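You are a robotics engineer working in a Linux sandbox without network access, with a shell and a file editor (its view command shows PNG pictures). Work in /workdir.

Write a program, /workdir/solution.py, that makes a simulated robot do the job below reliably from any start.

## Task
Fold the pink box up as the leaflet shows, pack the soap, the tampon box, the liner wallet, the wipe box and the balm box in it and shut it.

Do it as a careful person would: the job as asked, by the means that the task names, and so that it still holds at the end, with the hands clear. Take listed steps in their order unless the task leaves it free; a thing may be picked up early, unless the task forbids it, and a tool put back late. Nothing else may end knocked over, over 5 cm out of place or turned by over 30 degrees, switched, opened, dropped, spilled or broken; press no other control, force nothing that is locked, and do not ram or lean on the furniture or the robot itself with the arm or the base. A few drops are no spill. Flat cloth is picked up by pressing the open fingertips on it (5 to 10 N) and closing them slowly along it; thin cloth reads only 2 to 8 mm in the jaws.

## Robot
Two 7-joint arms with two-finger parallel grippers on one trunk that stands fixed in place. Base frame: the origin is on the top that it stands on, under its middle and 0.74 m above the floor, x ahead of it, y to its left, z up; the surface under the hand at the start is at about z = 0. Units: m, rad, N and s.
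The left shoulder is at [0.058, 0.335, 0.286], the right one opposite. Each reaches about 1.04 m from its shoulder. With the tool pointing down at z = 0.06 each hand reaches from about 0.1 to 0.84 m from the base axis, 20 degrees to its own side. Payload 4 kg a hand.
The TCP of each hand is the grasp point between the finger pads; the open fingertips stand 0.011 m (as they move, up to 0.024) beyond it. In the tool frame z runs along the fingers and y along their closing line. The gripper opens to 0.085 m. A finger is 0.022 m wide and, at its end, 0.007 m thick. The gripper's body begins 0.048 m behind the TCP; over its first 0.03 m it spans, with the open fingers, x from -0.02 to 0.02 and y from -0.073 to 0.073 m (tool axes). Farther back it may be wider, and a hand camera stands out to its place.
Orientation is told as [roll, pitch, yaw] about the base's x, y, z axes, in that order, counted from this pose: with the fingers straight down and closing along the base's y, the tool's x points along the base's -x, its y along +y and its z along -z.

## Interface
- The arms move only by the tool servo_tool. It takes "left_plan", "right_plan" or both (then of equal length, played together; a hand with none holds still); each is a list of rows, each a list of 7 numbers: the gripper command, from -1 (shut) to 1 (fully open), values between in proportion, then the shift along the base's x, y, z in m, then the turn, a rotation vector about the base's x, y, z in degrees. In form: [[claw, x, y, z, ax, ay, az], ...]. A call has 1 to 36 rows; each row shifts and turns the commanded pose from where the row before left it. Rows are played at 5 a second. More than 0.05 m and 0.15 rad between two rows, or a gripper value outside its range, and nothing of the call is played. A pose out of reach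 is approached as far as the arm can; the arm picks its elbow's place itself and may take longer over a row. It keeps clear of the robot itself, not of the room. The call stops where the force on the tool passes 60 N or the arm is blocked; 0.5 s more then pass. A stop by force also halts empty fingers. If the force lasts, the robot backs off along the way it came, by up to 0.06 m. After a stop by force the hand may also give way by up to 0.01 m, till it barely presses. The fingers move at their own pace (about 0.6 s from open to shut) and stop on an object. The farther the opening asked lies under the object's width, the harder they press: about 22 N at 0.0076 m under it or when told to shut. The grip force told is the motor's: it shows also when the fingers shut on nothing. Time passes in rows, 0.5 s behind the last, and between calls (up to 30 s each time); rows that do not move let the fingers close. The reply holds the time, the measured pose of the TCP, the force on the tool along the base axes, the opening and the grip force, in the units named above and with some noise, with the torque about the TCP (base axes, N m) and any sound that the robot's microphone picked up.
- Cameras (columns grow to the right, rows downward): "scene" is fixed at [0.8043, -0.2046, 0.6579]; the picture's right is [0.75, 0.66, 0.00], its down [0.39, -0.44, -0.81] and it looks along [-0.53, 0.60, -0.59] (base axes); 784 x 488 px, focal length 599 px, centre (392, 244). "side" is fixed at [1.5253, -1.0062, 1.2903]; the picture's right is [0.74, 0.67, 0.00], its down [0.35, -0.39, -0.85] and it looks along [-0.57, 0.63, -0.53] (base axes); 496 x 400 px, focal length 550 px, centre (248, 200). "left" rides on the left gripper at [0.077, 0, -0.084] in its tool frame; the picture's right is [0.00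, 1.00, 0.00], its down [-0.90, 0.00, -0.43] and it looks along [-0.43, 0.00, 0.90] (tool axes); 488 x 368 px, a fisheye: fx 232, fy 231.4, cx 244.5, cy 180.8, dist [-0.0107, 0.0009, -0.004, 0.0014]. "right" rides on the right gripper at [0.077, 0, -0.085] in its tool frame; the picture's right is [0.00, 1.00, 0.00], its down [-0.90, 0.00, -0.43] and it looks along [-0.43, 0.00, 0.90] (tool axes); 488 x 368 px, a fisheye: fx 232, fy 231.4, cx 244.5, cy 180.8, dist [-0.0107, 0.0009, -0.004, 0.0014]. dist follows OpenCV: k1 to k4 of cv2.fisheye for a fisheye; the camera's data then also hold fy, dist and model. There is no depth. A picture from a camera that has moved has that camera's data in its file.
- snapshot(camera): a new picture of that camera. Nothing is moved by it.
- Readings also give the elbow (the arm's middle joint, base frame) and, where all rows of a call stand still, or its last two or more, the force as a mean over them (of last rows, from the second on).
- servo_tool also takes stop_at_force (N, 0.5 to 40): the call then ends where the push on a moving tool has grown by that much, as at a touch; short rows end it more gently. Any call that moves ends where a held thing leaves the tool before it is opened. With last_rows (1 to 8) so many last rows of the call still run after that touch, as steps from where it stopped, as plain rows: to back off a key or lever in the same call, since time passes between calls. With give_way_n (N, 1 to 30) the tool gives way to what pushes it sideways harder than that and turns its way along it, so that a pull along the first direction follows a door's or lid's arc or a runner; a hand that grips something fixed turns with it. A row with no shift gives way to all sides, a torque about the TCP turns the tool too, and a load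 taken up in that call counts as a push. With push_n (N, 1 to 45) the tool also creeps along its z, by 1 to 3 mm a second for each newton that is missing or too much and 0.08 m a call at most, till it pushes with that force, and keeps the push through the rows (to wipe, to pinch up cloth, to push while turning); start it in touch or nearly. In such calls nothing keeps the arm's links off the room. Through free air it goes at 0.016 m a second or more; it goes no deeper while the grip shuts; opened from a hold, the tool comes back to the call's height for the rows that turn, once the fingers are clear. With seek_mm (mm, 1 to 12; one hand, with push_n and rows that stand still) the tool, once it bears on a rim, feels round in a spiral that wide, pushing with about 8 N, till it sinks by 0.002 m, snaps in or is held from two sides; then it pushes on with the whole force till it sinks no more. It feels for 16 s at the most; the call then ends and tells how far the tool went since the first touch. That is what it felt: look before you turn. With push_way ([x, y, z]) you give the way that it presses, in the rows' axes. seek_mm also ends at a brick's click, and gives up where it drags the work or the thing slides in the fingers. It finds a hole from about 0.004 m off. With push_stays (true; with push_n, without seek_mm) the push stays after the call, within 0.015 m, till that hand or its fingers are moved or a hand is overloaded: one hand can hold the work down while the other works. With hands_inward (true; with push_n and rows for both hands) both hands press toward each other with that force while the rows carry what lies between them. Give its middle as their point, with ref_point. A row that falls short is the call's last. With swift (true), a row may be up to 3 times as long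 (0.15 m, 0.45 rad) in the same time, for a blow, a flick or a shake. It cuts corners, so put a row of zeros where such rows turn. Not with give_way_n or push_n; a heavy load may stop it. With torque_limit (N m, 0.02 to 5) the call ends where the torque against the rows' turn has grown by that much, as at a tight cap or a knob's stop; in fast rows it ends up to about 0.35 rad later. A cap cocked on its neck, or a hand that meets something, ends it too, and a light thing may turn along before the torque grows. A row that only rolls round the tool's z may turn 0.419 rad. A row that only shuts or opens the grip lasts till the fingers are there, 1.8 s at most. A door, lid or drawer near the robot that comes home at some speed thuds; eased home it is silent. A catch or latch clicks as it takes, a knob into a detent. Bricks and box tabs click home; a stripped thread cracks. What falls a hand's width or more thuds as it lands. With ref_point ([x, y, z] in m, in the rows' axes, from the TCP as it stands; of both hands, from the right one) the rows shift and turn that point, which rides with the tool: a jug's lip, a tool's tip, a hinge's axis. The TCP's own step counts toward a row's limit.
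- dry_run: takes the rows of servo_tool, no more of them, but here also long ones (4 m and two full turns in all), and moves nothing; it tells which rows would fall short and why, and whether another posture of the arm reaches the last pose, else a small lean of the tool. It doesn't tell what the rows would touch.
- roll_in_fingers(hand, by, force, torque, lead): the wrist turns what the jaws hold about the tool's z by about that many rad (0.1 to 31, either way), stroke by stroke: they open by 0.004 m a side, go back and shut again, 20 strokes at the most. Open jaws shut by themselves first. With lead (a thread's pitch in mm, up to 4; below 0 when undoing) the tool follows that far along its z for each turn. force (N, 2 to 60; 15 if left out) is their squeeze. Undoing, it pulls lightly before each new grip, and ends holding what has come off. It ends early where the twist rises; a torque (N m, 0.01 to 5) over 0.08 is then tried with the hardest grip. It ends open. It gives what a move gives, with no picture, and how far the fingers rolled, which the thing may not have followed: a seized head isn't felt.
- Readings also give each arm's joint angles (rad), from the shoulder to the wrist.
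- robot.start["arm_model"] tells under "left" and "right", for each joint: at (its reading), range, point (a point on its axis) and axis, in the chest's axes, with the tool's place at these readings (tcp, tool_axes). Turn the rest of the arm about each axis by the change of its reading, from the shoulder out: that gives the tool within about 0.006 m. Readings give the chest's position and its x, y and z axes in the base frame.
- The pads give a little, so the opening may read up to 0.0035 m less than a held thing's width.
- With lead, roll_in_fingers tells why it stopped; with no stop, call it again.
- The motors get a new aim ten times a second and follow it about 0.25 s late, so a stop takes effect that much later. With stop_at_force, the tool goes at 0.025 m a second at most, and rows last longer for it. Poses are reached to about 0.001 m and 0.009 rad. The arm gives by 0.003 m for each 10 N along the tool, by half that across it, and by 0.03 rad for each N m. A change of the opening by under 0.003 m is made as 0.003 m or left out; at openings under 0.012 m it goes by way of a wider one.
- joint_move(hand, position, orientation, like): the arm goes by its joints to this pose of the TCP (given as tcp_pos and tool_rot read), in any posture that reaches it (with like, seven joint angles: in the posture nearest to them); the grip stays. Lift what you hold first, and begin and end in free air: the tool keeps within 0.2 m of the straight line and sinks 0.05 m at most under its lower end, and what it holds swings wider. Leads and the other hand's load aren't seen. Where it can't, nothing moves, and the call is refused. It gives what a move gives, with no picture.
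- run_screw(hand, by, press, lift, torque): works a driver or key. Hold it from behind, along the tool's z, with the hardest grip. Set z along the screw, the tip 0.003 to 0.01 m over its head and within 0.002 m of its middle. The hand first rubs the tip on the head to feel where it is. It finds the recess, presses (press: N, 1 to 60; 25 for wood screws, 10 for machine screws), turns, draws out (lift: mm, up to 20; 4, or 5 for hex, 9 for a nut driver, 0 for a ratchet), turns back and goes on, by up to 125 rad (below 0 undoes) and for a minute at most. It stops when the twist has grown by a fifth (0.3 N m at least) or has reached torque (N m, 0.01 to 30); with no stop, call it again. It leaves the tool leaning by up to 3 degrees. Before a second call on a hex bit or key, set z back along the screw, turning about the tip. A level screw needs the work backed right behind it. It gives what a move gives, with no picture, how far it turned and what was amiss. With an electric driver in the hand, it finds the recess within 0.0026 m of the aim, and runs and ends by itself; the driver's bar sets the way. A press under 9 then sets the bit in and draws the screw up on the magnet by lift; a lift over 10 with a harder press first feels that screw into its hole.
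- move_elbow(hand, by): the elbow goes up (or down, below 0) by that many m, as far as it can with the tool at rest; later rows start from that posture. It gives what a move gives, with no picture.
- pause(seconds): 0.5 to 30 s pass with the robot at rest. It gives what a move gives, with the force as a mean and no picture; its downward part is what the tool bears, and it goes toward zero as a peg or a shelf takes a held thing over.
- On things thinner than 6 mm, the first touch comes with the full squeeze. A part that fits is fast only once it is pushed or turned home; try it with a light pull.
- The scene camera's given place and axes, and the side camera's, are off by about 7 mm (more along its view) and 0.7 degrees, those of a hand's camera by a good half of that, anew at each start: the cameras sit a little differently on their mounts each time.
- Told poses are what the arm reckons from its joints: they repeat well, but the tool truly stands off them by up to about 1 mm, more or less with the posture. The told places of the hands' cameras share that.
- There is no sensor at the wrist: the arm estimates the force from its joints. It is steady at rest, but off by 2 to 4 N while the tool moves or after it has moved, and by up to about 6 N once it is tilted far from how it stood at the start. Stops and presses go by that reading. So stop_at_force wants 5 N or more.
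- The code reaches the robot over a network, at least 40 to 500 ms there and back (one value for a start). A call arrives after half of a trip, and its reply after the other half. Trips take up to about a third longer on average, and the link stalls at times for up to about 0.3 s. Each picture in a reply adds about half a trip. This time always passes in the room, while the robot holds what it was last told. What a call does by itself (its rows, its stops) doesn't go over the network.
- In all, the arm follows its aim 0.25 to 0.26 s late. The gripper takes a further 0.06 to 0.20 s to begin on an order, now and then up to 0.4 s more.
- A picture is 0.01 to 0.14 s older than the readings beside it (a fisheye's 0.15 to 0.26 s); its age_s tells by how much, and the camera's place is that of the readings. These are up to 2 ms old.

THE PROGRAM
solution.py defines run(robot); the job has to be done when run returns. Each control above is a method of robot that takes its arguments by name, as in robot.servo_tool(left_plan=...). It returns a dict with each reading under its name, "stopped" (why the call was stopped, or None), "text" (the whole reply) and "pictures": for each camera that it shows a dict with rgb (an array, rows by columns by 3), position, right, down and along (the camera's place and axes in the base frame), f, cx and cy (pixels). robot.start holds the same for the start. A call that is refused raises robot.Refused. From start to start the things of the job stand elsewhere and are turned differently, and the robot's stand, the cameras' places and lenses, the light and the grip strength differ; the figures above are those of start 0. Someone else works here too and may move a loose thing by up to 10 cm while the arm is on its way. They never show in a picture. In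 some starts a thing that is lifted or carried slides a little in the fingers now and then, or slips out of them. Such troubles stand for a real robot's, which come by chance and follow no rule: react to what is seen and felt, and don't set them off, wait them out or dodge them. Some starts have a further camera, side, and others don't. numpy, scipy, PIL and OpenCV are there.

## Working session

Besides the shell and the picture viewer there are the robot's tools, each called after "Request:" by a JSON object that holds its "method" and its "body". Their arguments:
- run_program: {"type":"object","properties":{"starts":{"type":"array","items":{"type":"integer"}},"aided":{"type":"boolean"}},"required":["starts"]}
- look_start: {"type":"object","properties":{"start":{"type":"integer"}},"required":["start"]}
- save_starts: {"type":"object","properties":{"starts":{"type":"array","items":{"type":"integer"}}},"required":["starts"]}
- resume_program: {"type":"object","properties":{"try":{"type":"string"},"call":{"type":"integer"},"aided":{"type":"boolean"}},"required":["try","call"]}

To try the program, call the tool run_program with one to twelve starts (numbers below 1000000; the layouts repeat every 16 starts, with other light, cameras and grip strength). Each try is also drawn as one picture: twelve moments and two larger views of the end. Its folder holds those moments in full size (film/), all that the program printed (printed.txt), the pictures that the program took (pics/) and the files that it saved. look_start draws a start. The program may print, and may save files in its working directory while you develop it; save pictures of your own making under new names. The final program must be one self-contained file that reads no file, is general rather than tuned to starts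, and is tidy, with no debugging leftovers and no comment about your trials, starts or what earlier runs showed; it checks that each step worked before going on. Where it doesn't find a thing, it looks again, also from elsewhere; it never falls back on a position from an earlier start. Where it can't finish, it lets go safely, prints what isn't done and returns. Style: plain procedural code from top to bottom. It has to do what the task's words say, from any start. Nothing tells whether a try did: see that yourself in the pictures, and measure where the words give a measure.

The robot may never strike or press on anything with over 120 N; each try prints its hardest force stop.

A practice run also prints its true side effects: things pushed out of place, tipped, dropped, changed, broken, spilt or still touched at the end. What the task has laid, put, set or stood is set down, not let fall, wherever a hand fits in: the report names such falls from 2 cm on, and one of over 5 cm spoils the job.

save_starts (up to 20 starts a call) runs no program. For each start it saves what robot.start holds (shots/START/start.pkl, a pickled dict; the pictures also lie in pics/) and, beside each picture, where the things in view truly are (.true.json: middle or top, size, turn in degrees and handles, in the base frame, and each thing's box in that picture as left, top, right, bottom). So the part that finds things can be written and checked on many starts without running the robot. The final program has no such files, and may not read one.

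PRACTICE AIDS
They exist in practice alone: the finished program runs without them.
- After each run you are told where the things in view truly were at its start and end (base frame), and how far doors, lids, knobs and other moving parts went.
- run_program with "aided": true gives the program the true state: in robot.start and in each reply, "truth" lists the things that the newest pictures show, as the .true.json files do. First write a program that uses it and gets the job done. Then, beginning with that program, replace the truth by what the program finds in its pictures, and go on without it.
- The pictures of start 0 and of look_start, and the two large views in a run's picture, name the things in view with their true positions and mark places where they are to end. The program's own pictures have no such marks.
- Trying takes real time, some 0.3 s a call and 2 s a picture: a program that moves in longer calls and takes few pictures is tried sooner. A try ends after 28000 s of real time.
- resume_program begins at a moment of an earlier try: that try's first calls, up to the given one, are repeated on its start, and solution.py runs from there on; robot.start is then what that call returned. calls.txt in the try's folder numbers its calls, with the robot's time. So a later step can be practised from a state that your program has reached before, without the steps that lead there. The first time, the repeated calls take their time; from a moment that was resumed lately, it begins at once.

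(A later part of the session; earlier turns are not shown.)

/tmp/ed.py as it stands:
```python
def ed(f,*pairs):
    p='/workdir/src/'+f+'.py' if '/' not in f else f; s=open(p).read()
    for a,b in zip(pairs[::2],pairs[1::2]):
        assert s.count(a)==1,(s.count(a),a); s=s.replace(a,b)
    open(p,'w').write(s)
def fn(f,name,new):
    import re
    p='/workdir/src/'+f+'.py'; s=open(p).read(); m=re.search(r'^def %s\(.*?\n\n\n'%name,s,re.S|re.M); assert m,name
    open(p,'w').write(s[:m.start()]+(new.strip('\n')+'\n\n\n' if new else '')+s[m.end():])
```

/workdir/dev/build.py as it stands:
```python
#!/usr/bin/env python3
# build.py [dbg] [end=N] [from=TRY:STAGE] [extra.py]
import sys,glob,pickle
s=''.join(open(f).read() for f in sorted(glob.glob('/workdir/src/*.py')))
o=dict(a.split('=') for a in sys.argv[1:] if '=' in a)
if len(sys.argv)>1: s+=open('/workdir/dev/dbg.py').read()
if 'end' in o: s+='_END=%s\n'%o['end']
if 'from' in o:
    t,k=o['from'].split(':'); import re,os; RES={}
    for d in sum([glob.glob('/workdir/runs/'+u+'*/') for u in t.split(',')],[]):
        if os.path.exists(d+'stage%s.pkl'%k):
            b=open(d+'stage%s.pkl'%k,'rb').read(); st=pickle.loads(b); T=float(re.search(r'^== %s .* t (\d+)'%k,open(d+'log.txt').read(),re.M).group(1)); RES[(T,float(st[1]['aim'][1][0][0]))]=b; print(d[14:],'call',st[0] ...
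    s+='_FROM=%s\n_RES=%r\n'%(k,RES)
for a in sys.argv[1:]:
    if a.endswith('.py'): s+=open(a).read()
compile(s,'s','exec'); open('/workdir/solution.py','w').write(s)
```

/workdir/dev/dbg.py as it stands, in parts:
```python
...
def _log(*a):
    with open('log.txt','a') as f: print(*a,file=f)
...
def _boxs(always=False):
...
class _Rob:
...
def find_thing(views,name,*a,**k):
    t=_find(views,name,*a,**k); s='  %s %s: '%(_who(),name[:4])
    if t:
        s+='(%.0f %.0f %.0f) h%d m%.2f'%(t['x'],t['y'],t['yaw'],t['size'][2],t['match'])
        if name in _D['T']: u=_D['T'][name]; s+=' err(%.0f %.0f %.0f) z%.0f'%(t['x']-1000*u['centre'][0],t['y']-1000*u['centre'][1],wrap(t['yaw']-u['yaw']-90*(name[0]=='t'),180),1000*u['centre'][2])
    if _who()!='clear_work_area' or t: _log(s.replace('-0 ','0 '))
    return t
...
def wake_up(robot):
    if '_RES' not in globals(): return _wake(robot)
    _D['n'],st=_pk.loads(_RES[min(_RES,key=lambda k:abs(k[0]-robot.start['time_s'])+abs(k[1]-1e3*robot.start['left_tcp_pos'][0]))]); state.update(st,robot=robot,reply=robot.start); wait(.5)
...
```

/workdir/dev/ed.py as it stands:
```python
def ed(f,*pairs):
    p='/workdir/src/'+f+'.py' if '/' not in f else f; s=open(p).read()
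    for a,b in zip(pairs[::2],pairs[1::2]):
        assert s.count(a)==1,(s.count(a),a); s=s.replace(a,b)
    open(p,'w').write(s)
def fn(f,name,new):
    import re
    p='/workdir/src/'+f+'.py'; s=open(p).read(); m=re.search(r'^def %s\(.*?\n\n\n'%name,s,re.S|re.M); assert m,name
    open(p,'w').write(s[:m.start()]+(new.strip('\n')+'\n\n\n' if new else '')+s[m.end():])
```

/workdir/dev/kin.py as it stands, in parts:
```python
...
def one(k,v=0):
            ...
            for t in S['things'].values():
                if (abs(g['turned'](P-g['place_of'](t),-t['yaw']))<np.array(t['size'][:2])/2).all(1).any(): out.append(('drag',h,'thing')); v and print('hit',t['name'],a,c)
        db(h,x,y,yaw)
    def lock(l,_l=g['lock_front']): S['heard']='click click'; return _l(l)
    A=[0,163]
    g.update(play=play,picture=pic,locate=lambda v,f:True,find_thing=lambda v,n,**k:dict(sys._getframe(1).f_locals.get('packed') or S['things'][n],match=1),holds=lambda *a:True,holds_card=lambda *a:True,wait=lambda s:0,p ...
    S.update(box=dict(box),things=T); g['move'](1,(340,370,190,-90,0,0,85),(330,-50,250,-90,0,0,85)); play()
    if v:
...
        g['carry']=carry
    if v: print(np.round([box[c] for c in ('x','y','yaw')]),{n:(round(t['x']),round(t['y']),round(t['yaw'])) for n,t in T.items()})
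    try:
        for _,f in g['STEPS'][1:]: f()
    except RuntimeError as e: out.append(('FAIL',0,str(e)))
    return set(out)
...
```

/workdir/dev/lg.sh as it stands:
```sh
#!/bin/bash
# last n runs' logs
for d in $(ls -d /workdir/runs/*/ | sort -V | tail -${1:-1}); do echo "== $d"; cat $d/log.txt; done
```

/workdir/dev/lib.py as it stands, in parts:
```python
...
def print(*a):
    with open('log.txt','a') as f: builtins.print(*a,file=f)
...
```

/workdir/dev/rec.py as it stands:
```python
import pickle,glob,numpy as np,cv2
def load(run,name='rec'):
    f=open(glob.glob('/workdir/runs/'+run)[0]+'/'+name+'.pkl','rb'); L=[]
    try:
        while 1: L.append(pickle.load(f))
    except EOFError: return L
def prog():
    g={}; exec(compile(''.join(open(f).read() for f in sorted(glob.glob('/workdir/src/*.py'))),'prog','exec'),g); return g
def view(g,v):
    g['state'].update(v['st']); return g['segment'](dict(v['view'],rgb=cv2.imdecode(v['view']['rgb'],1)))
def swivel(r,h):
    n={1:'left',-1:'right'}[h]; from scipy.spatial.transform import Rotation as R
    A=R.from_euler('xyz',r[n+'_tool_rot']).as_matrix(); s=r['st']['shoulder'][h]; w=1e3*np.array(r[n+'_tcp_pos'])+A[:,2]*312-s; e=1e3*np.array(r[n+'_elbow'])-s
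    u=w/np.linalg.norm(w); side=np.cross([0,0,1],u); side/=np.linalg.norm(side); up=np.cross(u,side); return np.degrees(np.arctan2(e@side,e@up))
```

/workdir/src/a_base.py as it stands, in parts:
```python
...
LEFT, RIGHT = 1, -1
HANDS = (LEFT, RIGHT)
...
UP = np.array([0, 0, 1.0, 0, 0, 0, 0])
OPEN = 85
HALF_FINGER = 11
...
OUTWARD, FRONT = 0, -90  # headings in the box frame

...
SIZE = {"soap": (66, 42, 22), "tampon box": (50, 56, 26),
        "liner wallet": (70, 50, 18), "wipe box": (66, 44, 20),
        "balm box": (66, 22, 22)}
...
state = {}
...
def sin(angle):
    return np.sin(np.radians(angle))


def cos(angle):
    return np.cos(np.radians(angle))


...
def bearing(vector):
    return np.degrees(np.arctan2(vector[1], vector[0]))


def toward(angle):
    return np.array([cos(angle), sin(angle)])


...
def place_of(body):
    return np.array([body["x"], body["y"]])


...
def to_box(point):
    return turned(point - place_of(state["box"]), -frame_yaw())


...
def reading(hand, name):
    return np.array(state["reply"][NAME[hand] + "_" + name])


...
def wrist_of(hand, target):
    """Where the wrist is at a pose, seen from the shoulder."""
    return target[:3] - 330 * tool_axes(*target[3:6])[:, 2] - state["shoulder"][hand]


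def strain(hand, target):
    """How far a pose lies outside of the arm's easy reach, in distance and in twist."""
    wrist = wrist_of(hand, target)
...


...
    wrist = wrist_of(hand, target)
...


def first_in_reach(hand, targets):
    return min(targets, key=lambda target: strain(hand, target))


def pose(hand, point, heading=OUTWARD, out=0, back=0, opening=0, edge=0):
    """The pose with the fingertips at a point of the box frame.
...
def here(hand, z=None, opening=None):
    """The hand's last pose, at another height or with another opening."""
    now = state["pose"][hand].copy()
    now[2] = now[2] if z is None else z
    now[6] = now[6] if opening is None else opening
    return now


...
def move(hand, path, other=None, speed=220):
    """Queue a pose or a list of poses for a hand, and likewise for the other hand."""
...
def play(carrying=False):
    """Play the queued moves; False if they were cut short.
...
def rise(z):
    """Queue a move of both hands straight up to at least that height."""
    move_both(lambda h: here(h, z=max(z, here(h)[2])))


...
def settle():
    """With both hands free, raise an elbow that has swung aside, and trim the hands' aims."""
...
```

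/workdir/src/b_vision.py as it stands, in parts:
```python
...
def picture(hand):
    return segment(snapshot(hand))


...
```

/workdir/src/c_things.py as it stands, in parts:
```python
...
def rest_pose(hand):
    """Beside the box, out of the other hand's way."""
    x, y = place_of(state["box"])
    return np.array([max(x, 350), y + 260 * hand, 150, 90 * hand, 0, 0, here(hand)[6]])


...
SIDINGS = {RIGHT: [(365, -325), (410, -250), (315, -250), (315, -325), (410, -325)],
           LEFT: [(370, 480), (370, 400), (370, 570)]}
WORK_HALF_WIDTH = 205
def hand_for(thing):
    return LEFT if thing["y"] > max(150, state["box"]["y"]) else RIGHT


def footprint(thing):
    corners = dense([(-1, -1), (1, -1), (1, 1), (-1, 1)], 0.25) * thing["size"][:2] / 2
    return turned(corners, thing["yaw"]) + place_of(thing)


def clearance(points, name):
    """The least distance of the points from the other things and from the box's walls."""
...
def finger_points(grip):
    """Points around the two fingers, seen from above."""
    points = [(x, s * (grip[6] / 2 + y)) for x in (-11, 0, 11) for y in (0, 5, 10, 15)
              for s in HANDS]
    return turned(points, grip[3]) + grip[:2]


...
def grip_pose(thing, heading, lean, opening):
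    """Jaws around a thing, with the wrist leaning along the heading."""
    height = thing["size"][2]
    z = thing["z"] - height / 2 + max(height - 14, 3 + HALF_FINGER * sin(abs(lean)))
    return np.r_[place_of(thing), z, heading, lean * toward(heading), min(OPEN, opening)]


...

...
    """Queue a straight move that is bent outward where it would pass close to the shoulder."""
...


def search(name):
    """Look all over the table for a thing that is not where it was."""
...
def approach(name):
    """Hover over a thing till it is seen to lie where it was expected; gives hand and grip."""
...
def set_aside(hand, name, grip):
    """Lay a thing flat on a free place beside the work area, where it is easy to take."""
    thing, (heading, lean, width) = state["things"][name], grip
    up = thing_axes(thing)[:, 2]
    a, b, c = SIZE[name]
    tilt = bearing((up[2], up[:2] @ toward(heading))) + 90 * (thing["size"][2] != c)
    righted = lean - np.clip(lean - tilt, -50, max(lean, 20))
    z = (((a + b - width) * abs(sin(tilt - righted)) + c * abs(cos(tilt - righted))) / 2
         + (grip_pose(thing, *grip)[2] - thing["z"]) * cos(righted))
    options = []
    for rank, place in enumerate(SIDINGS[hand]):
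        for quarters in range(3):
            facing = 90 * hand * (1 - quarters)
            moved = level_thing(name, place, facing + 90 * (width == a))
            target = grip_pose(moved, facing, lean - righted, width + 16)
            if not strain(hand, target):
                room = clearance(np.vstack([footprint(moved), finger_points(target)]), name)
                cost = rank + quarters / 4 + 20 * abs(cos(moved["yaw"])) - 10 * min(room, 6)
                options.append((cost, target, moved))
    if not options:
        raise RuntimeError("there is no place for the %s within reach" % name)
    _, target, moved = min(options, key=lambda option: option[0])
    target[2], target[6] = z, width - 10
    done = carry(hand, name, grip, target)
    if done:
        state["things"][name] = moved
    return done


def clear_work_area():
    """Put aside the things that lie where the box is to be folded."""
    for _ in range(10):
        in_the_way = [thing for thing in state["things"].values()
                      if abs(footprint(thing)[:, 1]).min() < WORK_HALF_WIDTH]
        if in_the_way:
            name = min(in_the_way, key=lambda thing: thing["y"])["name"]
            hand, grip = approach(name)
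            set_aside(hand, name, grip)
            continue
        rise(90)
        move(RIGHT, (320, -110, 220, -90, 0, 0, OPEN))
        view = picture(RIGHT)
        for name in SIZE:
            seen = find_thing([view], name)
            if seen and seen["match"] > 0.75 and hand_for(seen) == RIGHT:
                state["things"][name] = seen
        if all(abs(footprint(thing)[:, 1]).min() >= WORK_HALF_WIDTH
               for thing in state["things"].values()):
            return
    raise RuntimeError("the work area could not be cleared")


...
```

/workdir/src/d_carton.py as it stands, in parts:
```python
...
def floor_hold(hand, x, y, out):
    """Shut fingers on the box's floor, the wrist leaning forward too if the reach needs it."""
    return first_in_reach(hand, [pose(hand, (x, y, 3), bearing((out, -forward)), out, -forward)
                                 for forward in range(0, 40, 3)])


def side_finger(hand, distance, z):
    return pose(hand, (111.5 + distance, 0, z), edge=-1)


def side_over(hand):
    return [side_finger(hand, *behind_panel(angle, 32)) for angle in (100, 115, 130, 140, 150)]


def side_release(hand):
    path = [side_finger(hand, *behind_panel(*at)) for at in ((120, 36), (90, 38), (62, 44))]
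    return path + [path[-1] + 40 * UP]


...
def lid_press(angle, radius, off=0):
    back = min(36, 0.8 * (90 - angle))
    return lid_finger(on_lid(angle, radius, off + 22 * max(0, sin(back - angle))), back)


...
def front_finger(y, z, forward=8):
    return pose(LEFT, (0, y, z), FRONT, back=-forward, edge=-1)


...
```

```bash
cd /workdir; python3 - <<'E'
import sys; sys.path.insert(0,'dev')
from ed import *
fn('a_base','strain','''def strain(hand, target):
    """How far a pose lies outside of the arm's easy reach, in distance and in twist."""
    wrist = wrist_of(hand, target)
    distance = np.linalg.norm(wrist)
    twist = abs(target[3] - bearing(wrist)) + np.hypot(*target[4:6])
    return max(0, NEAREST - distance, distance - FARTHEST) + max(0, twist - 150)


def off_shoulder(hand, target):
    """The pose, moved outward if the wrist would be too near the shoulder."""
    wrist = wrist_of(hand, target)
    missing = np.sqrt(max(0, NEAREST ** 2 - wrist[2] ** 2)) - np.hypot(*wrist[:2])
    return target + np.pad(max(0, missing) * toward(bearing(wrist)), (0, 5))
''')
ed('a_base','HALF_FINGER = 11\n','HALF_FINGER = 11\nNEAREST, FARTHEST = 258, 700  # from a shoulder to its wrist\n')
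fn('c_things','travel','''def travel(hand, target):
    """Queue a straight move that is bent outward where it would pass close to the shoulder."""
    straight = np.linspace(here(hand), target, 7)[1:]
    bent = [off_shoulder(hand, on_way) for on_way in straight]
    move(hand, target if np.allclose(bent, straight) else bent)
''')
ed('dev/kin.py',"    if v: print(box,","    if v:\n        _c=g['carry']\n        def carry(h,n,gr,t,*a): print(n,np.round(gr),t.round()); return _c(h,n,gr,t,*a)\n        g['carry']=carry\n    if v: print(np.round([box[c] for c in ('x','y','yaw')]),")
E
OMP_NUM_THREADS=1 python3 dev/kin.py -31 | head -8 | cut -c1-200
```

```text
[391. 146. 100.] {'soap': (151, -300, -71), 'tampon box': (306, -300, 74), 'liner wallet': (164, -136, -143), 'wipe box': (231, 390, -173), 'balm box': (410, 574, 6)}
liner wallet [37.  9. 50.] [ 410. -250.    5.  -90.    0.   -9.   40.]
soap [19. 30. 66.] [ 365. -325.    8.    0.   30.    0.   56.]
soap [ 0.  0. 66.] [ 365. -325.    8.    0.    0.    0.   56.]
soap [ 0.  0. 66.] [ 365. -325.    8.    0.    0.    0.   56.]
soap [ 0.  0. 66.] [ 365. -325.    8.    0.    0.    0.   56.]
soap [ 0.  0. 66.] [ 365. -325.    8.    0.    0.    0.   56.]
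soap [ 0.  0. 66.] [ 365. -325.    8.    0.    0.    0.   56.]
```

```bash
cd /workdir; python3 - <<'E'
import sys; sys.path.insert(0,'dev')
from ed import *
ed('c_things','LEFT: [(370, 480), (370, 400), (370, 570)]}','LEFT: [(370, 480), (370, 400), (370, 570), (370, 320)]}',
'''                room = clearance(np.vstack([footprint(moved), finger_points(target)]), name)
''','''                retake = grip_pose(moved, moved["yaw"], 0, b + 16)
                room = clearance(np.vstack([footprint(moved), finger_points(target),
                                            finger_points(retake)]), name)
''')
fn('c_things','clear_work_area','''def in_the_way():
    """The things that lie where the box is to be folded, or across the right hand's sidings."""
    return [thing for thing in state["things"].values()
            if footprint(thing)[:, 1].min() < WORK_HALF_WIDTH
            and np.linalg.norm(SIDINGS[RIGHT] - place_of(thing), axis=1).min() > 12]


def clear_work_area():
    for _ in range(12):
        if in_the_way():
            name = min(in_the_way(), key=lambda thing: thing["y"])["name"]
            hand, grip = approach(name)
            set_aside(hand, name, grip)
            continue
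        rise(90)
        move(RIGHT, (320, -110, 220, -90, 0, 0, OPEN))
        view = picture(RIGHT)
        for name in SIZE:
            seen = find_thing([view], name)
            if seen and seen["match"] > 0.75 and hand_for(seen) == RIGHT:
                state["things"][name] = seen
        if not in_the_way():
            return
    raise RuntimeError("the work area could not be cleared")
''')
E
grep -h "clear_work_area [stl]" runs/03[479]*/log.txt | python3 -c "
import sys,re,numpy as np
S=np.array([(365,-325),(410,-250),(315,-250),(315,-325),(410,-325)]); d=[]
for l in sys.stdin:
    m=re.search(r'\((-?\d+) (-?\d+)',l); d.append((np.linalg.norm(S-[int(m[1]),int(m[2])],axis=1).min().round(),l.strip()))
d.sort(); print(len(d)); [print(x) for x in d[-4:]]"; time OMP_NUM_THREADS=1 python3 dev/kin.py 300
```

```text
67
(np.float64(5.0), 'clear_work_area line: (410 -255 90) h18 m0.97 err(-1 -2 -0) z9')
(np.float64(5.0), 'clear_work_area soap: (314 -255 89) h22 m0.93 err(-2 -2 -1) z11')
(np.float64(6.0), 'clear_work_area tamp: (414 -254 90) h26 m0.96 err(4 -2 -0) z13')
(np.float64(7.0), 'clear_work_area soap: (313 -257 89) h22 m0.93 err(-3 -3 -1) z11')
73 ('fold_side<fold_sides', -1, 'j7') [1, 12, 16, 19, 20]
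42 ('look<fold_side', -1, 'j7') [1, 12, 16, 20, 22]
10 ('fold_side<fold_sides', -1, 'J7') [54, 126, 141, 152, 214]
2 ('carry<set_aside', -1, 'near') [56, 131]
2 ('look<fold_side', -1, 'J7') [126, 214]
1 ('pick_up<carry', 1, 'j7') [29]
1 ('drag', -1, 'pole') [127]
clean 223 of 300
real	4m49.677s
user	7m40.270s
sys	0m0.528s
```

```bash
cd /workdir; sed -i 's/axis=1).min() > 12\]/axis=1).min() > 15]/' src/c_things.py; cat > /tmp/dry.py <<'E'

def run(robot):
    r=_Rob(robot); wake_up(r)
    for b in ((227,264,71),(230,330,70),(260,350,62),(220,360,60),(220,290,60),(220,360,120),(410,365,60),(410,365,120)):
        state['box']=dict(name='box',x=b[0],y=b[1],yaw=b[2]); hand=RIGHT
        above=[pose(hand,(-10,0,165),h,*(l*toward(h)),OPEN) for h in range(0,-90,-10) for l in range(0,31,3)]
        move(hand,first_in_reach(hand,above),rest_pose(LEFT)); ok=play(); settle()
        f=lambda d,z: side_finger(hand,d,z); hold=floor_hold(LEFT,25,0,12)
        move(hand,[f(51,70),f(51,8)],[hold+70*UP,hold]); move(hand,side_over(hand)); move(hand,side_release(hand),[here(LEFT)]*3+[hold+75*UP])
        state['queue']=[q+np.maximum(0,32-q[:,2:3])*UP for q in state['queue']]
        _log(b); ok2=play(); print(b,ok,ok2,np.round(reading(RIGHT,'joint angles'),2))
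        rise(75); move(hand,first_in_reach(hand,above),rest_pose(LEFT)); play(); settle()
        a,g=(pose(hand,(111.5+u*cos(66),20,max(32,u*sin(66))),FRONT,24,opening=40) for u in(75,15))
        move(hand,[a,g,a],(380,470,150,90,0,0,0)); print('   grip',play())
E
dev/build.py dbg /tmp/dry.py
```

```text
(no output)
```

Request:
{"method": "run_program", "body": {"starts": [1], "aided": true}}

```text
start 1: the program ran to its end; ended at 120 s after 32 calls; force stops 0; side effects: none; picture: runs/040_start1/film.png
truly, at the start (base frame, m): pink box middle [0.227, 0.264, 0.002], turned 71.0 degrees; soap middle [0.439, 0.1, 0.011], turned -61.0 degrees; pink box inside top [0.226, 0.264, 0.003], turned 71.0 degrees; tampon box middle [0.16, 0.02, 0.013], turned -116.0 degrees; liner wallet middle [0.304, -0.011, 0.009], turned -84.0 degrees; wipe box middle [0.326, 0.533, 0.01], turned 137.0 degrees; balm box middle [0.34, 0.664, 0.011], turned 10.0 degrees; pink box left front ear middle [0.279, 0.105, 0.002], turned to -0.0 degrees (shut 90.0, open 0.0); pink box right front ear middle [0.364, 0.359, 0.002], turned to -0.0 degrees (shut 90.0, open 0.0); pink box right side middle [0.27, 0.391, 0.002], turned to 0.0 degrees (shut 90.0, open 0.0); pink box inner wall middle [0.368, 0.216, 0.002], turned to 0.0 degrees (shut 90.0, open 0.0); pink box wall top middle [0.343, 0.225, 0.002], turned to -0.0 degrees (shut 90.0, open 0.0); pink box left side middle [0.184, 0.137, 0.002], turned to 0.0 degrees (shut 90.0, open 0.0); pink box front wall middle [0.319, 0.233, 0.002], turned to -0.0 degrees (shut 90.0, open 0.0); pink box right back ear middle [0.179, 0.421, 0.002], turned to 0.0 degrees (shut 90.0, open 0.0)
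truly, at the end (base frame, m): pink box middle [0.227, 0.264, 0.002], turned 71.0 degrees; soap middle [0.439, 0.1, 0.011], turned -61.0 degrees; pink box inside top [0.226, 0.264, 0.003], turned 71.0 degrees; tampon box middle [0.16, 0.02, 0.013], turned -116.0 degrees; liner wallet middle [0.304, -0.011, 0.009], turned -84.0 degrees; wipe box middle [0.326, 0.533, 0.01], turned 137.0 degrees; balm box middle [0.34, 0.664, 0.011], turned 10.0 degrees; pink box inner wall middle [0.368, 0.216, 0.002], turned to 0.0 degrees (shut 90.0, open 0.0); pink box wall top middle [0.343, 0.225, 0.002], turned to -0.0 degrees (shut 90.0, open 0.0); pink box front wall middle [0.319, 0.233, 0.002], turned to -0.0 degrees (shut 90.0, open 0.0); pink box right front ear middle [0.364, 0.359, 0.002], turned to -0.0 degrees (shut 90.0, open 0.0); pink box right side middle [0.27, 0.391, 0.002], turned to 0.0 degrees (shut 90.0, open 0.0); pink box left front ear middle [0.279, 0.105, 0.002], turned to -0.0 degrees (shut 90.0, open 0.0); pink box right back ear middle [0.179, 0.421, 0.002], turned to 0.0 degrees (shut 90.0, open 0.0); pink box left side middle [0.184, 0.137, 0.002], turned to 0.0 degrees (shut 90.0, open 0.0); pink box right lid wing middle [0.086, 0.442, 0.002], turned to 0.0 degrees (shut 90.0, open 0.0)
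truly, parts that move: pink box left front ear turns from 90 (shut) to 0 (open) degrees: -0 at the start, -0 to -0 on the way, -0 at the end; pink box right front ear turns from 90 (shut) to 0 (open) degrees: -0 at the start, -0 to -0 on the way, -0 at the end; pink box right side turns from 90 (shut) to 0 (open) degrees: 0 at the start, 0 to 0 on the way, 0 at the end; pink box inner wall turns from 90 (shut) to 0 (open) degrees: 0 at the start, 0 to 0 on the way, 0 at the end; pink box wall top turns from 90 (shut) to 0 (open) degrees: -0 at the start, -0 to -0 on the way, -0 at the end; pink box left side turns from 90 (shut) to 0 (open) degrees: 0 at the start, 0 to 0 on the way, 0 at the end; pink box front wall turns from 90 (shut) to 0 (open) degrees: -0 at the start, -0 to -0 on the way, -0 at the end; pink box right back ear turns from 90 (shut) to 0 (open) degrees: 0 at the start, 0 to 0 on the way, 0 at the end
(227, 264, 71) True True [ 1.9   0.79  0.97  1.74 -0.75  1.03 -2.56]
   grip True
(230, 330, 70) True True [ 1.81  0.87  0.87  1.48 -0.7   1.12 -2.73]
   grip True
(260, 350, 62) True True [ 1.77  0.92  0.86  1.36 -0.71  1.18 -2.89]
   grip True
(220, 360, 60) True True [ 1.81  0.9   0.78  1.34 -0.65  1.16 -3.06]
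   grip True
(220, 290, 60) True True [ 1.89  0.8   0.85  1.61 -0.67  1.04 -2.93]
   grip True
(220, 360, 120) True True [ 1.44  0.93  0.56  1.15 -0.48  1.18 -1.93]
   grip True
(410, 365, 60) True True [ 1.4   1.01  0.7   1.03 -0.6   1.28 -2.88]
   grip True
(410, 365, 120) True True [ 1.02  1.23  0.54  0.41 -0.51  1.55 -1.86]
   grip True
```

```bash
cd /workdir; dev/lg.sh | grep -v "^\[" | cut -c1-170 | head -40; dev/build.py
```

```text
== /workdir/runs/040_start1/
(227, 264, 71)
(230, 330, 70)
(260, 350, 62)
(220, 360, 60)
(220, 290, 60)
(220, 360, 120)
(410, 365, 60)
(410, 365, 120)
```

```bash
cd /workdir; cat > dev/faults.py <<'E'

_F={}
_ow,_tl=over_walls,tuck_lid
def _rng():
    if 'r' not in _F: _F['r']=np.random.default_rng(int(state['reply']['time_s']*10)); _F['drop']=set(_F['r'].choice(list(SIZE)[1:],2,replace=False))
    return _F['r']
def over_walls(hand,target):
    r=_rng(); _ow(hand,target); f=_sys._getframe(1); name=f.f_locals['name']
    if f.f_back.f_code.co_name=='pack' and name in _F['drop']:
        _F['drop'].remove(name); i=HANDS.index(hand); q=state['queue']; P=np.array([x[i] for x in q]); X=r.uniform(abs(to_box(target[:2])[0]),135)
        d=abs(to_box(P[:,:2])[:,0]); k=int(np.argmax(d<=X+.01)); a=(d[k-1]-X)/(d[k-1]-d[k]); last=q[k-1]+a*(q[k]-q[k-1])
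        state['queue']=q[:k]+[last]; state['pose']=dict(zip(HANDS,last)); w=here(hand)[6]
        move(hand,[here(hand,opening=w+22)]*4+[here(hand,opening=w)]*3); play(); _log('  DROP',name,'at X %.0f'%X)
def tuck_lid():
    if 't' in _F: return _tl()
    _F['t']=_rng().integers(2); _log('  NOTUCK',_F['t']); move(LEFT,front_finger(-130,70,14))
    if _F['t']: move(RIGHT,[lid_press(a,100,-1) for a in (28,20,14,8)],speed=60)
    else: _F['skip']=1
_pl=press_lid
def press_lid():
    if not _F.pop('skip',0): _pl()
_lr=lid_rise
def lid_rise():
    a=_lr(); _log('  rise %.0f m%.2f'%(a,state['box']['match']),_boxs(True)); return a
E
dev/build.py dbg dev/faults.py
```

```text
(no output)
```

Request:
{"method": "run_program", "body": {"starts": [304,307,309,314,316,319], "aided": true}}

```text
start 304: the program ran to its end; ended at 336 s after 133 calls; force stops 0; side effects: order tampons was dropped, not set down; tampon box was let fall 6 cm into its place; picture: runs/041_start304/film.png
truly, at the start (base frame, m): pink box middle [0.3, 0.323, 0.002], turned 97.0 degrees; soap middle [0.37, 0.085, 0.011], turned 54.0 degrees; pink box inside top [0.298, 0.323, 0.003], turned 97.0 degrees; tampon box middle [0.174, 0.107, 0.013], turned 171.0 degrees; liner wallet middle [0.279, 0.047, 0.009], turned -72.0 degrees; wipe box middle [0.314, 0.567, 0.01], turned -108.0 degrees; balm box middle [0.22, 0.529, 0.011], turned 44.0 degrees; pink box right front ear middle [0.382, 0.469, 0.002], turned to -0.0 degrees (shut 90.0, open 0.0); pink box left side middle [0.316, 0.19, 0.002], turned to 0.0 degrees (shut 90.0, open 0.0); pink box left front ear middle [0.415, 0.203, 0.002], turned to -0.0 degrees (shut 90.0, open 0.0); pink box inner wall middle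 [0.447, 0.342, 0.002], turned to -0.0 degrees (shut 90.0, open 0.0); pink box left back ear middle [0.221, 0.179, 0.002], turned to 0.0 degrees (shut 90.0, open 0.0); pink box wall top middle [0.421, 0.339, 0.002], turned to -0.0 degrees (shut 90.0, open 0.0); pink box right side middle [0.283, 0.457, 0.002], turned to 0.0 degrees (shut 90.0, open 0.0); pink box front wall middle [0.396, 0.335, 0.002], turned to -0.0 degrees (shut 90.0, open 0.0); pink box left lid wing middle [0.126, 0.177, 0.002], turned to 0.0 degrees (shut 90.0, open 0.0)
truly, at the end (base frame, m): pink box middle [0.371, -0.001, 0.002], turned 90.0 degrees; soap middle [0.395, -0.01, 0.014], turned -90.0 degrees; pink box inside top [0.369, -0.001, 0.003], turned 90.0 degrees; tampon box middle [0.37, -0.132, 0.025], turned 0.0 degrees; liner wallet middle [0.365, -0.329, 0.009], turned -90.0 degrees; wipe box middle [0.314, 0.567, 0.01], turned -108.0 degrees; balm box middle [0.22, 0.529, 0.011], turned 44.0 degrees; pink box wall top middle [0.442, -0.001, 0.047], turned to 86.5 degrees (shut 90.0, open 0.0); pink box left front ear middle [0.442, -0.084, 0.025], turned to 89.6 degrees (shut 90.0, open 0.0); pink box inner wall middle [0.438, -0.001, 0.025], turned to 92.6 degrees (shut 90.0, open 0.0); pink box front wall middle [0.445, -0.001, 0.024], turned to 89.4 degrees (shut 90.0, open 0.0); pink box left side middle [0.371, -0.113, 0.024], turned to 89.1 degrees (shut 90.0, open 0.0); pink box left back ear middle [0.298, -0.087, 0.024], turned to 85.4 degrees (shut 90.0, open 0.0); pink box right front ear middle [0.442, 0.082, 0.025], turned to 89.6 degrees (shut 90.0, open 0.0); pink box right side middle [0.372, 0.111, 0.024], turned to 89.1 degrees (shut 90.0, open 0.0); pink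 box back wall middle [0.275, 0.0, 0.008], turned to 15.4 degrees (shut 90.0, open 0.0)
truly, parts that move: pink box right front ear turns from 90 (shut) to 0 (open) degrees: -0 at the start, -18.8 to 123.2 on the way, 89.6 at the end; pink box left side turns from 90 (shut) to 0 (open) degrees: 0 at the start, 0 to 144.4 on the way, 89.1 at the end; pink box left front ear turns from 90 (shut) to 0 (open) degrees: -0 at the start, -19.3 to 118 on the way, 89.6 at the end; pink box inner wall turns from 90 (shut) to 0 (open) degrees: -0 at the start, -0 to 109.2 on the way, 92.6 at the end; pink box left back ear turns from 90 (shut) to 0 (open) degrees: 0 at the start, -19.7 to 85.9 on the way, 85.4 at the end; pink box wall top turns from 90 (shut) to 0 (open) degrees: -0 at the start, -0 to 97.2 on the way, 86.5 at the end; pink box right side turns from 90 (shut) to 0 (open) degrees: 0 at the start, 0 to 144.3 on the way, 89.1 at the end; pink box front wall turns from 90 (shut) to 0 (open) degrees: -0 at the start, -0 to 89.9 on the way, 89.4 at the end
Stopped: there is no place for the tampon box within reach.
Not done: packing the things, shutting the lid.

start 307: the program ran to its end; ended at 365 s after 136 calls; force stops 0; side effects: order tampons was dropped, not set down; tampon box was let fall 6 cm into its place; picture: runs/041_start307/film.png
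truly, at the start (base frame, m): pink box middle [0.398, 0.241, 0.002], turned 77.0 degrees; soap middle [0.132, 0.073, 0.011], turned 62.0 degrees; pink box inside top [0.397, 0.242, 0.003], turned 77.0 degrees; tampon box middle [0.23, -0.052, 0.013], turned -77.0 degrees; liner wallet middle [0.352, 0.028, 0.009], turned -122.0 degrees; wipe box middle [0.354, 0.472, 0.01], turned -126.0 degrees; balm box middle [0.443, 0.509, 0.011], turned -116.0 degrees; pink box left side middle [0.368, 0.11, 0.002], turned to 0.0 degrees (shut 90.0, open 0.0); pink box left front ear middle [0.465, 0.089, 0.002], turned to -0.0 degrees (shut 90.0, open 0.0); pink box left back ear middle [0.275, 0.132, 0.002], turned to 0.0 degrees (shut 90.0, open 0.0); pink box front wall middle [0.493, 0.22, 0.002], turned to -0.0 degrees (shut 90.0, open 0.0); pink box left lid wing middle [0.184, 0.163, 0.002], turned to 0.0 degrees (shut 90.0, open 0.0); pink box wall top middle [0.518, 0.214, 0.002], turned to -0.0 degrees (shut 90.0, open 0.0); pink box inner wall middle [0.543, 0.208, 0.002], turned to -0.0 degrees (shut 90.0, open 0.0); pink box back wall middle [0.304, 0.263, 0.002], turned to -0.0 degrees (shut 90.0, open 0.0); pink box right back ear middle [0.334, 0.393, 0.002], turned to 0.0 degrees (shut 90.0, open 0.0)
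truly, at the end (base frame, m): pink box middle [0.371, -0.001, 0.002], turned 90.0 degrees; soap middle [0.395, -0.009, 0.014], turned -90.0 degrees; pink box inside top [0.37, -0.001, 0.003], turned 90.0 degrees; tampon box middle [0.381, -0.136, 0.025], turned 178.0 degrees; liner wallet middle [0.41, -0.25, 0.009], turned 90.0 degrees; wipe box middle [0.354, 0.472, 0.01], turned -126.0 degrees; balm box middle [0.443, 0.509, 0.011], turned -116.0 degrees; pink box wall top middle [0.442, -0.002, 0.047], turned to 89.8 degrees (shut 90.0, open 0.0); pink box left front ear middle [0.442, -0.085, 0.024], turned to 89.6 degrees (shut 90.0, open 0.0); pink box inner wall middle [0.439, -0.002, 0.025], turned to 89.2 degrees (shut 90.0, open 0.0); pink box front wall middle [0.446, -0.002, 0.024], turned to 89.3 degrees (shut 90.0, open 0.0); pink box left side middle [0.371, -0.113, 0.024], turned to 89.4 degrees (shut 90.0, open 0.0); pink box right front ear middle [0.442, 0.082, 0.024], turned to 89.6 degrees (shut 90.0, open 0.0); pink box right side middle [0.372, 0.11, 0.024], turned to 89.4 degrees (shut 90.0, open 0.0); pink box left back ear middle [0.298, -0.088, 0.024], turned to 84.4 degrees (shut 90.0, open 0.0); pink box right back ear middle [0.299, 0.085, 0.024], turned to 85.4 degrees (shut 90.0, open 0.0)
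truly, parts that move: pink box left side turns from 90 (shut) to 0 (open) degrees: 0 at the start, 0 to 143.9 on the way, 89.4 at the end; pink box left front ear turns from 90 (shut) to 0 (open) degrees: -0 at the start, -17.8 to 118.8 on the way, 89.6 at the end; pink box left back ear turns from 90 (shut) to 0 (open) degrees: 0 at the start, -18.2 to 84.8 on the way, 84.4 at the end; pink box front wall turns from 90 (shut) to 0 (open) degrees: -0 at the start, -0 to 90.4 on the way, 89.3 at the end; pink box left lid wing turns from 90 (shut) to 0 (open) degrees: 0 at the start, 0 to 172 on the way, 94.3 at the end; pink box wall top turns from 90 (shut) to 0 (open) degrees: -0 at the start, -0 to 97.7 on the way, 89.8 at the end; pink box inner wall turns from 90 (shut) to 0 (open) degrees: -0 at the start, -0 to 109.2 on the way, 89.2 at the end; pink box back wall turns from 90 (shut) to 0 (open) degrees: -0 at the start, -0 to 16.3 on the way, 15 at the end
Stopped: there is no place for the tampon box within reach.
Not done: packing the things, shutting the lid.

start 309: the program ran to its end; ended at 266 s after 96 calls; force stops 0; side effects: none; picture: runs/041_start309/film.png
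truly, at the start (base frame, m): pink box middle [0.318, 0.282, 0.002], turned 63.0 degrees; soap middle [0.229, -0.133, 0.011], turned -156.0 degrees; pink box inside top [0.317, 0.283, 0.003], turned 63.0 degrees; tampon box middle [0.428, -0.027, 0.013], turned -32.0 degrees; liner wallet middle [0.271, -0.018, 0.009], turned -164.0 degrees; wipe box middle [0.46, 0.575, 0.01], turned -140.0 degrees; balm box middle [0.365, 0.564, 0.011], turned 37.0 degrees; pink box right side middle [0.38, 0.401, 0.002], turned to 0.0 degrees (shut 90.0, open 0.0); pink box right front ear middle [0.468, 0.356, 0.002], turned to -0.0 degrees (shut 90.0, open 0.0); pink box right back ear middle [0.294, 0.445, 0.002], turned to 0.0 degrees (shut 90.0, open 0.0); pink box left front ear middle [0.346, 0.117, 0.002], turned to -0.0 degrees (shut 90.0, open 0.0); pink box left side middle [0.257, 0.163, 0.002], turned to 0.0 degrees (shut 90.0, open 0.0); pink box front wall middle [0.405, 0.238, 0.002], turned to -0.0 degrees (shut 90.0, open 0.0); pink box wall top middle [0.428, 0.226, 0.002], turned to -0.0 degrees (shut 90.0, open 0.0); pink box right lid wing middle [0.205, 0.48, 0.002], turned to 0.0 degrees (shut 90.0, open 0.0); pink box inner wall middle [0.45, 0.214, 0.002], turned to 0.0 degrees (shut 90.0, open 0.0)
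truly, at the end (base frame, m): pink box middle [0.372, 0.001, 0.002], turned 90.0 degrees; soap middle [0.366, -0.325, 0.011], turned 90.0 degrees; pink box inside top [0.37, 0.001, 0.003], turned 90.0 degrees; tampon box middle [0.41, -0.251, 0.013], turned -180.0 degrees; liner wallet middle [0.316, -0.25, 0.009], turned 90.0 degrees; wipe box middle [0.46, 0.575, 0.01], turned -140.0 degrees; balm box middle [0.365, 0.564, 0.011], turned 37.0 degrees; pink box left front ear middle [0.443, -0.083, 0.025], turned to 89.6 degrees (shut 90.0, open 0.0); pink box wall top middle [0.443, 0.001, 0.047], turned to 81.9 degrees (shut 90.0, open 0.0); pink box left side middle [0.372, -0.111, 0.024], turned to 88.7 degrees (shut 90.0, open 0.0); pink box inner wall middle [0.439, 0.001, 0.025], turned to 97.0 degrees (shut 90.0, open 0.0); pink box right front ear middle [0.443, 0.084, 0.025], turned to 89.6 degrees (shut 90.0, open 0.0); pink box front wall middle [0.446, 0.001, 0.024], turned to 89.4 degrees (shut 90.0, open 0.0); pink box left back ear middle [0.299, -0.086, 0.025], turned to 85.8 degrees (shut 90.0, open 0.0); pink box right side middle [0.372, 0.113, 0.024], turned to 88.7 degrees (shut 90.0, open 0.0); pink box right back ear middle [0.299, 0.087, 0.025], turned to 84.7 degrees (shut 90.0, open 0.0)
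truly, parts that move: pink box right side turns from 90 (shut) to 0 (open) degrees: 0 at the start, 0 to 143.6 on the way, 88.7 at the end; pink box right front ear turns from 90 (shut) to 0 (open) degrees: -0 at the start, -17.1 to 115.5 on the way, 89.6 at the end; pink box right back ear turns from 90 (shut) to 0 (open) degrees: 0 at the start, -17.5 to 85.2 on the way, 84.7 at the end; pink box left front ear turns from 90 (shut) to 0 (open) degrees: -0 at the start, -17.4 to 118.9 on the way, 89.6 at the end; pink box left side turns from 90 (shut) to 0 (open) degrees: 0 at the start, 0 to 143.7 on the way, 88.7 at the end; pink box front wall turns from 90 (shut) to 0 (open) degrees: -0 at the start, -0 to 90.5 on the way, 89.4 at the end; pink box wall top turns from 90 (shut) to 0 (open) degrees: -0 at the start, -0 to 97.8 on the way, 81.9 at the end; pink box right lid wing turns from 90 (shut) to 0 (open) degrees: 0 at the start, 0 to 0.1 on the way, 0.1 at the end
Stopped: the front wall did not lock.
Not done: folding the front wall, folding the back wall and the flap, folding the wings, packing the things, shutting the lid.

start 314: the program ran to its end; ended at 162 s after 65 calls; force stops 0; side effects: none; picture: runs/041_start314/film.png
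truly, at the start (base frame, m): pink box middle [0.279, 0.144, 0.002], turned 93.0 degrees; soap middle [0.301, -0.105, 0.011], turned -23.0 degrees; pink box inside top [0.277, 0.144, 0.003], turned 93.0 degrees; tampon box middle [0.396, -0.187, 0.013], turned 35.0 degrees; liner wallet middle [0.187, -0.209, 0.009], turned 124.0 degrees; wipe box middle [0.152, 0.363, 0.01], turned 73.0 degrees; balm box middle [0.303, 0.392, 0.011], turned 139.0 degrees; pink box left front ear middle [0.386, 0.016, 0.002], turned to -0.0 degrees (shut 90.0, open 0.0); pink box left side middle [0.287, 0.01, 0.002], turned to 0.0 degrees (shut 90.0, open 0.0); pink box right front ear middle [0.37, 0.284, 0.002], turned to -0.0 degrees (shut 90.0, open 0.0); pink box inner wall middle [0.427, 0.153, 0.002], turned to 0.0 degrees (shut 90.0, open 0.0); pink box wall top middle [0.401, 0.151, 0.002], turned to -0.0 degrees (shut 90.0, open 0.0); pink box front wall middle [0.375, 0.15, 0.002], turned to -0.0 degrees (shut 90.0, open 0.0); pink box right side middle [0.271, 0.278, 0.002], turned to 0.0 degrees (shut 90.0, open 0.0); pink box left back ear middle [0.191, 0.005, 0.002], turned to 0.0 degrees (shut 90.0, open 0.0); pink box right back ear middle [0.175, 0.272, 0.002], turned to 0.0 degrees (shut 90.0, open 0.0)
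truly, at the end (base frame, m): pink box middle [0.392, -0.099, 0.002], turned 84.0 degrees; soap middle [0.315, -0.251, 0.011], turned -90.0 degrees; pink box inside top [0.39, -0.099, 0.003], turned 84.0 degrees; tampon box middle [0.41, -0.252, 0.013], turned 0.0 degrees; liner wallet middle [0.365, -0.328, 0.009], turned -90.0 degrees; wipe box middle [0.152, 0.363, 0.01], turned 73.0 degrees; balm box middle [0.303, 0.392, 0.011], turned 139.0 degrees; pink box right side middle [0.405, 0.022, 0.022], turned to 63.6 degrees (shut 90.0, open 0.0); pink box left side middle [0.38, -0.218, 0.023], turned to 70.3 degrees (shut 90.0, open 0.0); pink box right front ear middle [0.503, 0.011, 0.022], turned to 0.1 degrees (shut 90.0, open 0.0); pink box right back ear middle [0.309, 0.032, 0.022], turned to 0.3 degrees (shut 90.0, open 0.0); pink box left front ear middle [0.478, -0.229, 0.023], turned to -1.1 degrees (shut 90.0, open 0.0); pink box left back ear middle [0.284, -0.208, 0.022], turned to -1.2 degrees (shut 90.0, open 0.0); pink box front wall middle [0.488, -0.109, 0.002], turned to -0.0 degrees (shut 90.0, open 0.0); pink box back wall middle [0.296, -0.089, 0.002], turned to 0.1 degrees (shut 90.0, open 0.0); pink box wall top middle [0.514, -0.112, 0.002], turned to -0.3 degrees (shut 90.0, open 0.0)
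truly, parts that move: pink box left front ear turns from 90 (shut) to 0 (open) degrees: -0 at the start, -1.2 to -0 on the way, -1.1 at the end; pink box left side turns from 90 (shut) to 0 (open) degrees: 0 at the start, 0 to 128.9 on the way, 70.3 at the end; pink box right front ear turns from 90 (shut) to 0 (open) degrees: -0 at the start, -0 to 0.1 on the way, 0.1 at the end; pink box inner wall turns from 90 (shut) to 0 (open) degrees: 0 at the start, 0 to 0 on the way, -0 at the end; pink box wall top turns from 90 (shut) to 0 (open) degrees: -0 at the start, -0.3 to -0 on the way, -0.3 at the end; pink box front wall turns from 90 (shut) to 0 (open) degrees: -0 at the start, -0 to 0.2 on the way, -0 at the end; pink box right side turns from 90 (shut) to 0 (open) degrees: 0 at the start, 0 to 125.3 on the way, 63.6 at the end; pink box left back ear turns from 90 (shut) to 0 (open) degrees: 0 at the start, -1.2 to 0 on the way, -1.2 at the end
Stopped: the sides do not stay up.
Not done: folding the sides, folding the ears, folding the front wall, folding the back wall and the flap, folding the wings, packing the things, shutting the lid.

start 316: the program ran to its end; ended at 336 s after 129 calls; force stops 0; side effects: order tampons was dropped, not set down; tampon box was let fall 6 cm into its place; picture: runs/041_start316/film.png
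truly, at the start (base frame, m): pink box middle [0.316, 0.271, 0.002], turned 96.0 degrees; soap middle [0.404, -0.011, 0.011], turned -25.0 degrees; pink box inside top [0.314, 0.271, 0.003], turned 96.0 degrees; tampon box middle [0.284, -0.009, 0.013], turned -76.0 degrees; liner wallet middle [0.263, -0.187, 0.009], turned -40.0 degrees; wipe box middle [0.194, 0.551, 0.01], turned 27.0 degrees; balm box middle [0.312, 0.659, 0.011], turned -89.0 degrees; pink box left side middle [0.33, 0.138, 0.002], turned to 0.0 degrees (shut 90.0, open 0.0); box folding leaflet middle [-0.044, 0.673, 0.133], turned 78.0 degrees; pink box left front ear middle [0.428, 0.148, 0.002], turned to -0.0 degrees (shut 90.0, open 0.0); pink box left back ear middle [0.234, 0.128, 0.002], turned to 0.0 degrees (shut 90.0, open 0.0); pink box left lid wing middle [0.139, 0.128, 0.002], turned to 0.0 degrees (shut 90.0, open 0.0); pink box front wall middle [0.412, 0.281, 0.002], turned to -0.0 degrees (shut 90.0, open 0.0); pink box wall top middle [0.438, 0.284, 0.002], turned to -0.0 degrees (shut 90.0, open 0.0); pink box inner wall middle [0.463, 0.287, 0.002], turned to -0.0 degrees (shut 90.0, open 0.0); pink box back wall middle [0.219, 0.261, 0.002], turned to -0.0 degrees (shut 90.0, open 0.0)
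truly, at the end (base frame, m): pink box middle [0.371, 0.003, 0.002], turned 90.0 degrees; soap middle [0.395, -0.009, 0.014], turned -90.0 degrees; pink box inside top [0.37, 0.003, 0.003], turned 90.0 degrees; tampon box middle [0.376, -0.134, 0.025], turned -171.0 degrees; liner wallet middle [0.365, -0.326, 0.009], turned -90.0 degrees; wipe box middle [0.194, 0.551, 0.01], turned 27.0 degrees; balm box middle [0.312, 0.659, 0.011], turned -89.0 degrees; pink box wall top middle [0.442, 0.003, 0.047], turned to 88.0 degrees (shut 90.0, open 0.0); pink box left front ear middle [0.442, -0.081, 0.024], turned to 89.6 degrees (shut 90.0, open 0.0); pink box inner wall middle [0.439, 0.003, 0.025], turned to 91.1 degrees (shut 90.0, open 0.0); pink box front wall middle [0.446, 0.003, 0.024], turned to 89.3 degrees (shut 90.0, open 0.0); pink box left side middle [0.37, -0.109, 0.024], turned to 89.2 degrees (shut 90.0, open 0.0); pink box left back ear middle [0.298, -0.083, 0.024], turned to 85.9 degrees (shut 90.0, open 0.0); pink box right front ear middle [0.443, 0.086, 0.024], turned to 89.6 degrees (shut 90.0, open 0.0); pink box right side middle [0.372, 0.115, 0.024], turned to 89.2 degrees (shut 90.0, open 0.0); pink box back wall middle [0.275, 0.004, 0.008], turned to 15.3 degrees (shut 90.0, open 0.0)
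truly, parts that move: pink box left side turns from 90 (shut) to 0 (open) degrees: 0 at the start, 0 to 144 on the way, 89.2 at the end; pink box left front ear turns from 90 (shut) to 0 (open) degrees: -0 at the start, -18.2 to 125.3 on the way, 89.6 at the end; pink box left back ear turns from 90 (shut) to 0 (open) degrees: 0 at the start, -18.6 to 86.4 on the way, 85.9 at the end; pink box left lid wing turns from 90 (shut) to 0 (open) degrees: 0 at the start, 0 to 172 on the way, 94 at the end; pink box front wall turns from 90 (shut) to 0 (open) degrees: -0 at the start, -0 to 89.9 on the way, 89.3 at the end; pink box wall top turns from 90 (shut) to 0 (open) degrees: -0 at the start, -0 to 97.3 on the way, 88 at the end; pink box inner wall turns from 90 (shut) to 0 (open) degrees: -0 at the start, -0 to 109 on the way, 91.1 at the end; pink box back wall turns from 90 (shut) to 0 (open) degrees: -0 at the start, -0.1 to 16.7 on the way, 15.3 at the end
Stopped: there is no place for the tampon box within reach.
Not done: packing the things, shutting the lid.

start 319: the program ran to its end; ended at 76 s after 38 calls; force stops 0; side effects: none; picture: runs/041_start319/film.png
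truly, at the start (base frame, m): pink box middle [0.293, 0.225, 0.002], turned 95.0 degrees; soap middle [0.403, -0.108, 0.011], turned -95.0 degrees; pink box inside top [0.291, 0.225, 0.003], turned 95.0 degrees; tampon box middle [0.32, -0.004, 0.013], turned 1.0 degrees; liner wallet middle [0.163, -0.01, 0.009], turned 66.0 degrees; wipe box middle [0.343, 0.512, 0.01], turned 56.0 degrees; balm box middle [0.211, 0.488, 0.011], turned 133.0 degrees; pink box right front ear middle [0.381, 0.367, 0.002], turned to -0.0 degrees (shut 90.0, open 0.0); pink box left front ear middle [0.403, 0.099, 0.002], turned to -0.0 degrees (shut 90.0, open 0.0); pink box left side middle [0.304, 0.091, 0.002], turned to 0.0 degrees (shut 90.0, open 0.0); pink box right side middle [0.282, 0.358, 0.002], turned to 0.0 degrees (shut 90.0, open 0.0); pink box left back ear middle [0.208, 0.083, 0.002], turned to 0.0 degrees (shut 90.0, open 0.0); pink box inner wall middle [0.44, 0.237, 0.002], turned to 0.0 degrees (shut 90.0, open 0.0); pink box wall top middle [0.415, 0.235, 0.002], turned to -0.0 degrees (shut 90.0, open 0.0); pink box front wall middle [0.389, 0.233, 0.002], turned to -0.0 degrees (shut 90.0, open 0.0); pink box right back ear middle [0.186, 0.35, 0.002], turned to 0.0 degrees (shut 90.0, open 0.0)
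truly, at the end (base frame, m): pink box middle [0.293, 0.225, 0.002], turned 95.0 degrees; soap middle [0.365, -0.326, 0.011], turned -90.0 degrees; pink box inside top [0.291, 0.225, 0.003], turned 95.0 degrees; tampon box middle [0.229, -0.018, 0.028], turned 176.0 degrees; liner wallet middle [0.41, -0.252, 0.009], turned -90.0 degrees; wipe box middle [0.343, 0.512, 0.01], turned 56.0 degrees; balm box middle [0.211, 0.488, 0.011], turned 133.0 degrees; pink box left lid wing middle [0.113, 0.085, 0.002], turned to 0.0 degrees (shut 90.0, open 0.0); pink box left back ear middle [0.208, 0.083, 0.002], turned to 0.0 degrees (shut 90.0, open 0.0); pink box right front ear middle [0.381, 0.367, 0.002], turned to -0.0 degrees (shut 90.0, open 0.0); pink box right side middle [0.282, 0.358, 0.002], turned to 0.0 degrees (shut 90.0, open 0.0); pink box left side middle [0.304, 0.091, 0.002], turned to 0.0 degrees (shut 90.0, open 0.0); pink box front wall middle [0.389, 0.233, 0.002], turned to -0.0 degrees (shut 90.0, open 0.0); pink box wall top middle [0.415, 0.235, 0.002], turned to -0.0 degrees (shut 90.0, open 0.0); pink box right back ear middle [0.186, 0.35, 0.002], turned to 0.0 degrees (shut 90.0, open 0.0); pink box lid middle [0.105, 0.209, 0.002], turned to 0.0 degrees (shut 90.0, open 0.0)
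truly, parts that move: pink box right front ear turns from 90 (shut) to 0 (open) degrees: -0 at the start, -0 to -0 on the way, -0 at the end; pink box left front ear turns from 90 (shut) to 0 (open) degrees: -0 at the start, -0 to -0 on the way, -0 at the end; pink box left side turns from 90 (shut) to 0 (open) degrees: 0 at the start, 0 to 0 on the way, 0 at the end; pink box right side turns from 90 (shut) to 0 (open) degrees: 0 at the start, 0 to 0 on the way, 0 at the end; pink box left back ear turns from 90 (shut) to 0 (open) degrees: 0 at the start, 0 to 0 on the way, 0 at the end; pink box inner wall turns from 90 (shut) to 0 (open) degrees: 0 at the start, 0 to 0 on the way, 0 at the end; pink box wall top turns from 90 (shut) to 0 (open) degrees: -0 at the start, -0 to -0 on the way, -0 at the end; pink box front wall turns from 90 (shut) to 0 (open) degrees: -0 at the start, -0 to -0 on the way, -0 at the end
Stopped: there is no place for the tampon box within reach.
Not done: clearing the work area, folding the sides, folding the ears, folding the front wall, folding the back wall and the flap, folding the wings, packing the things, shutting the lid.
```

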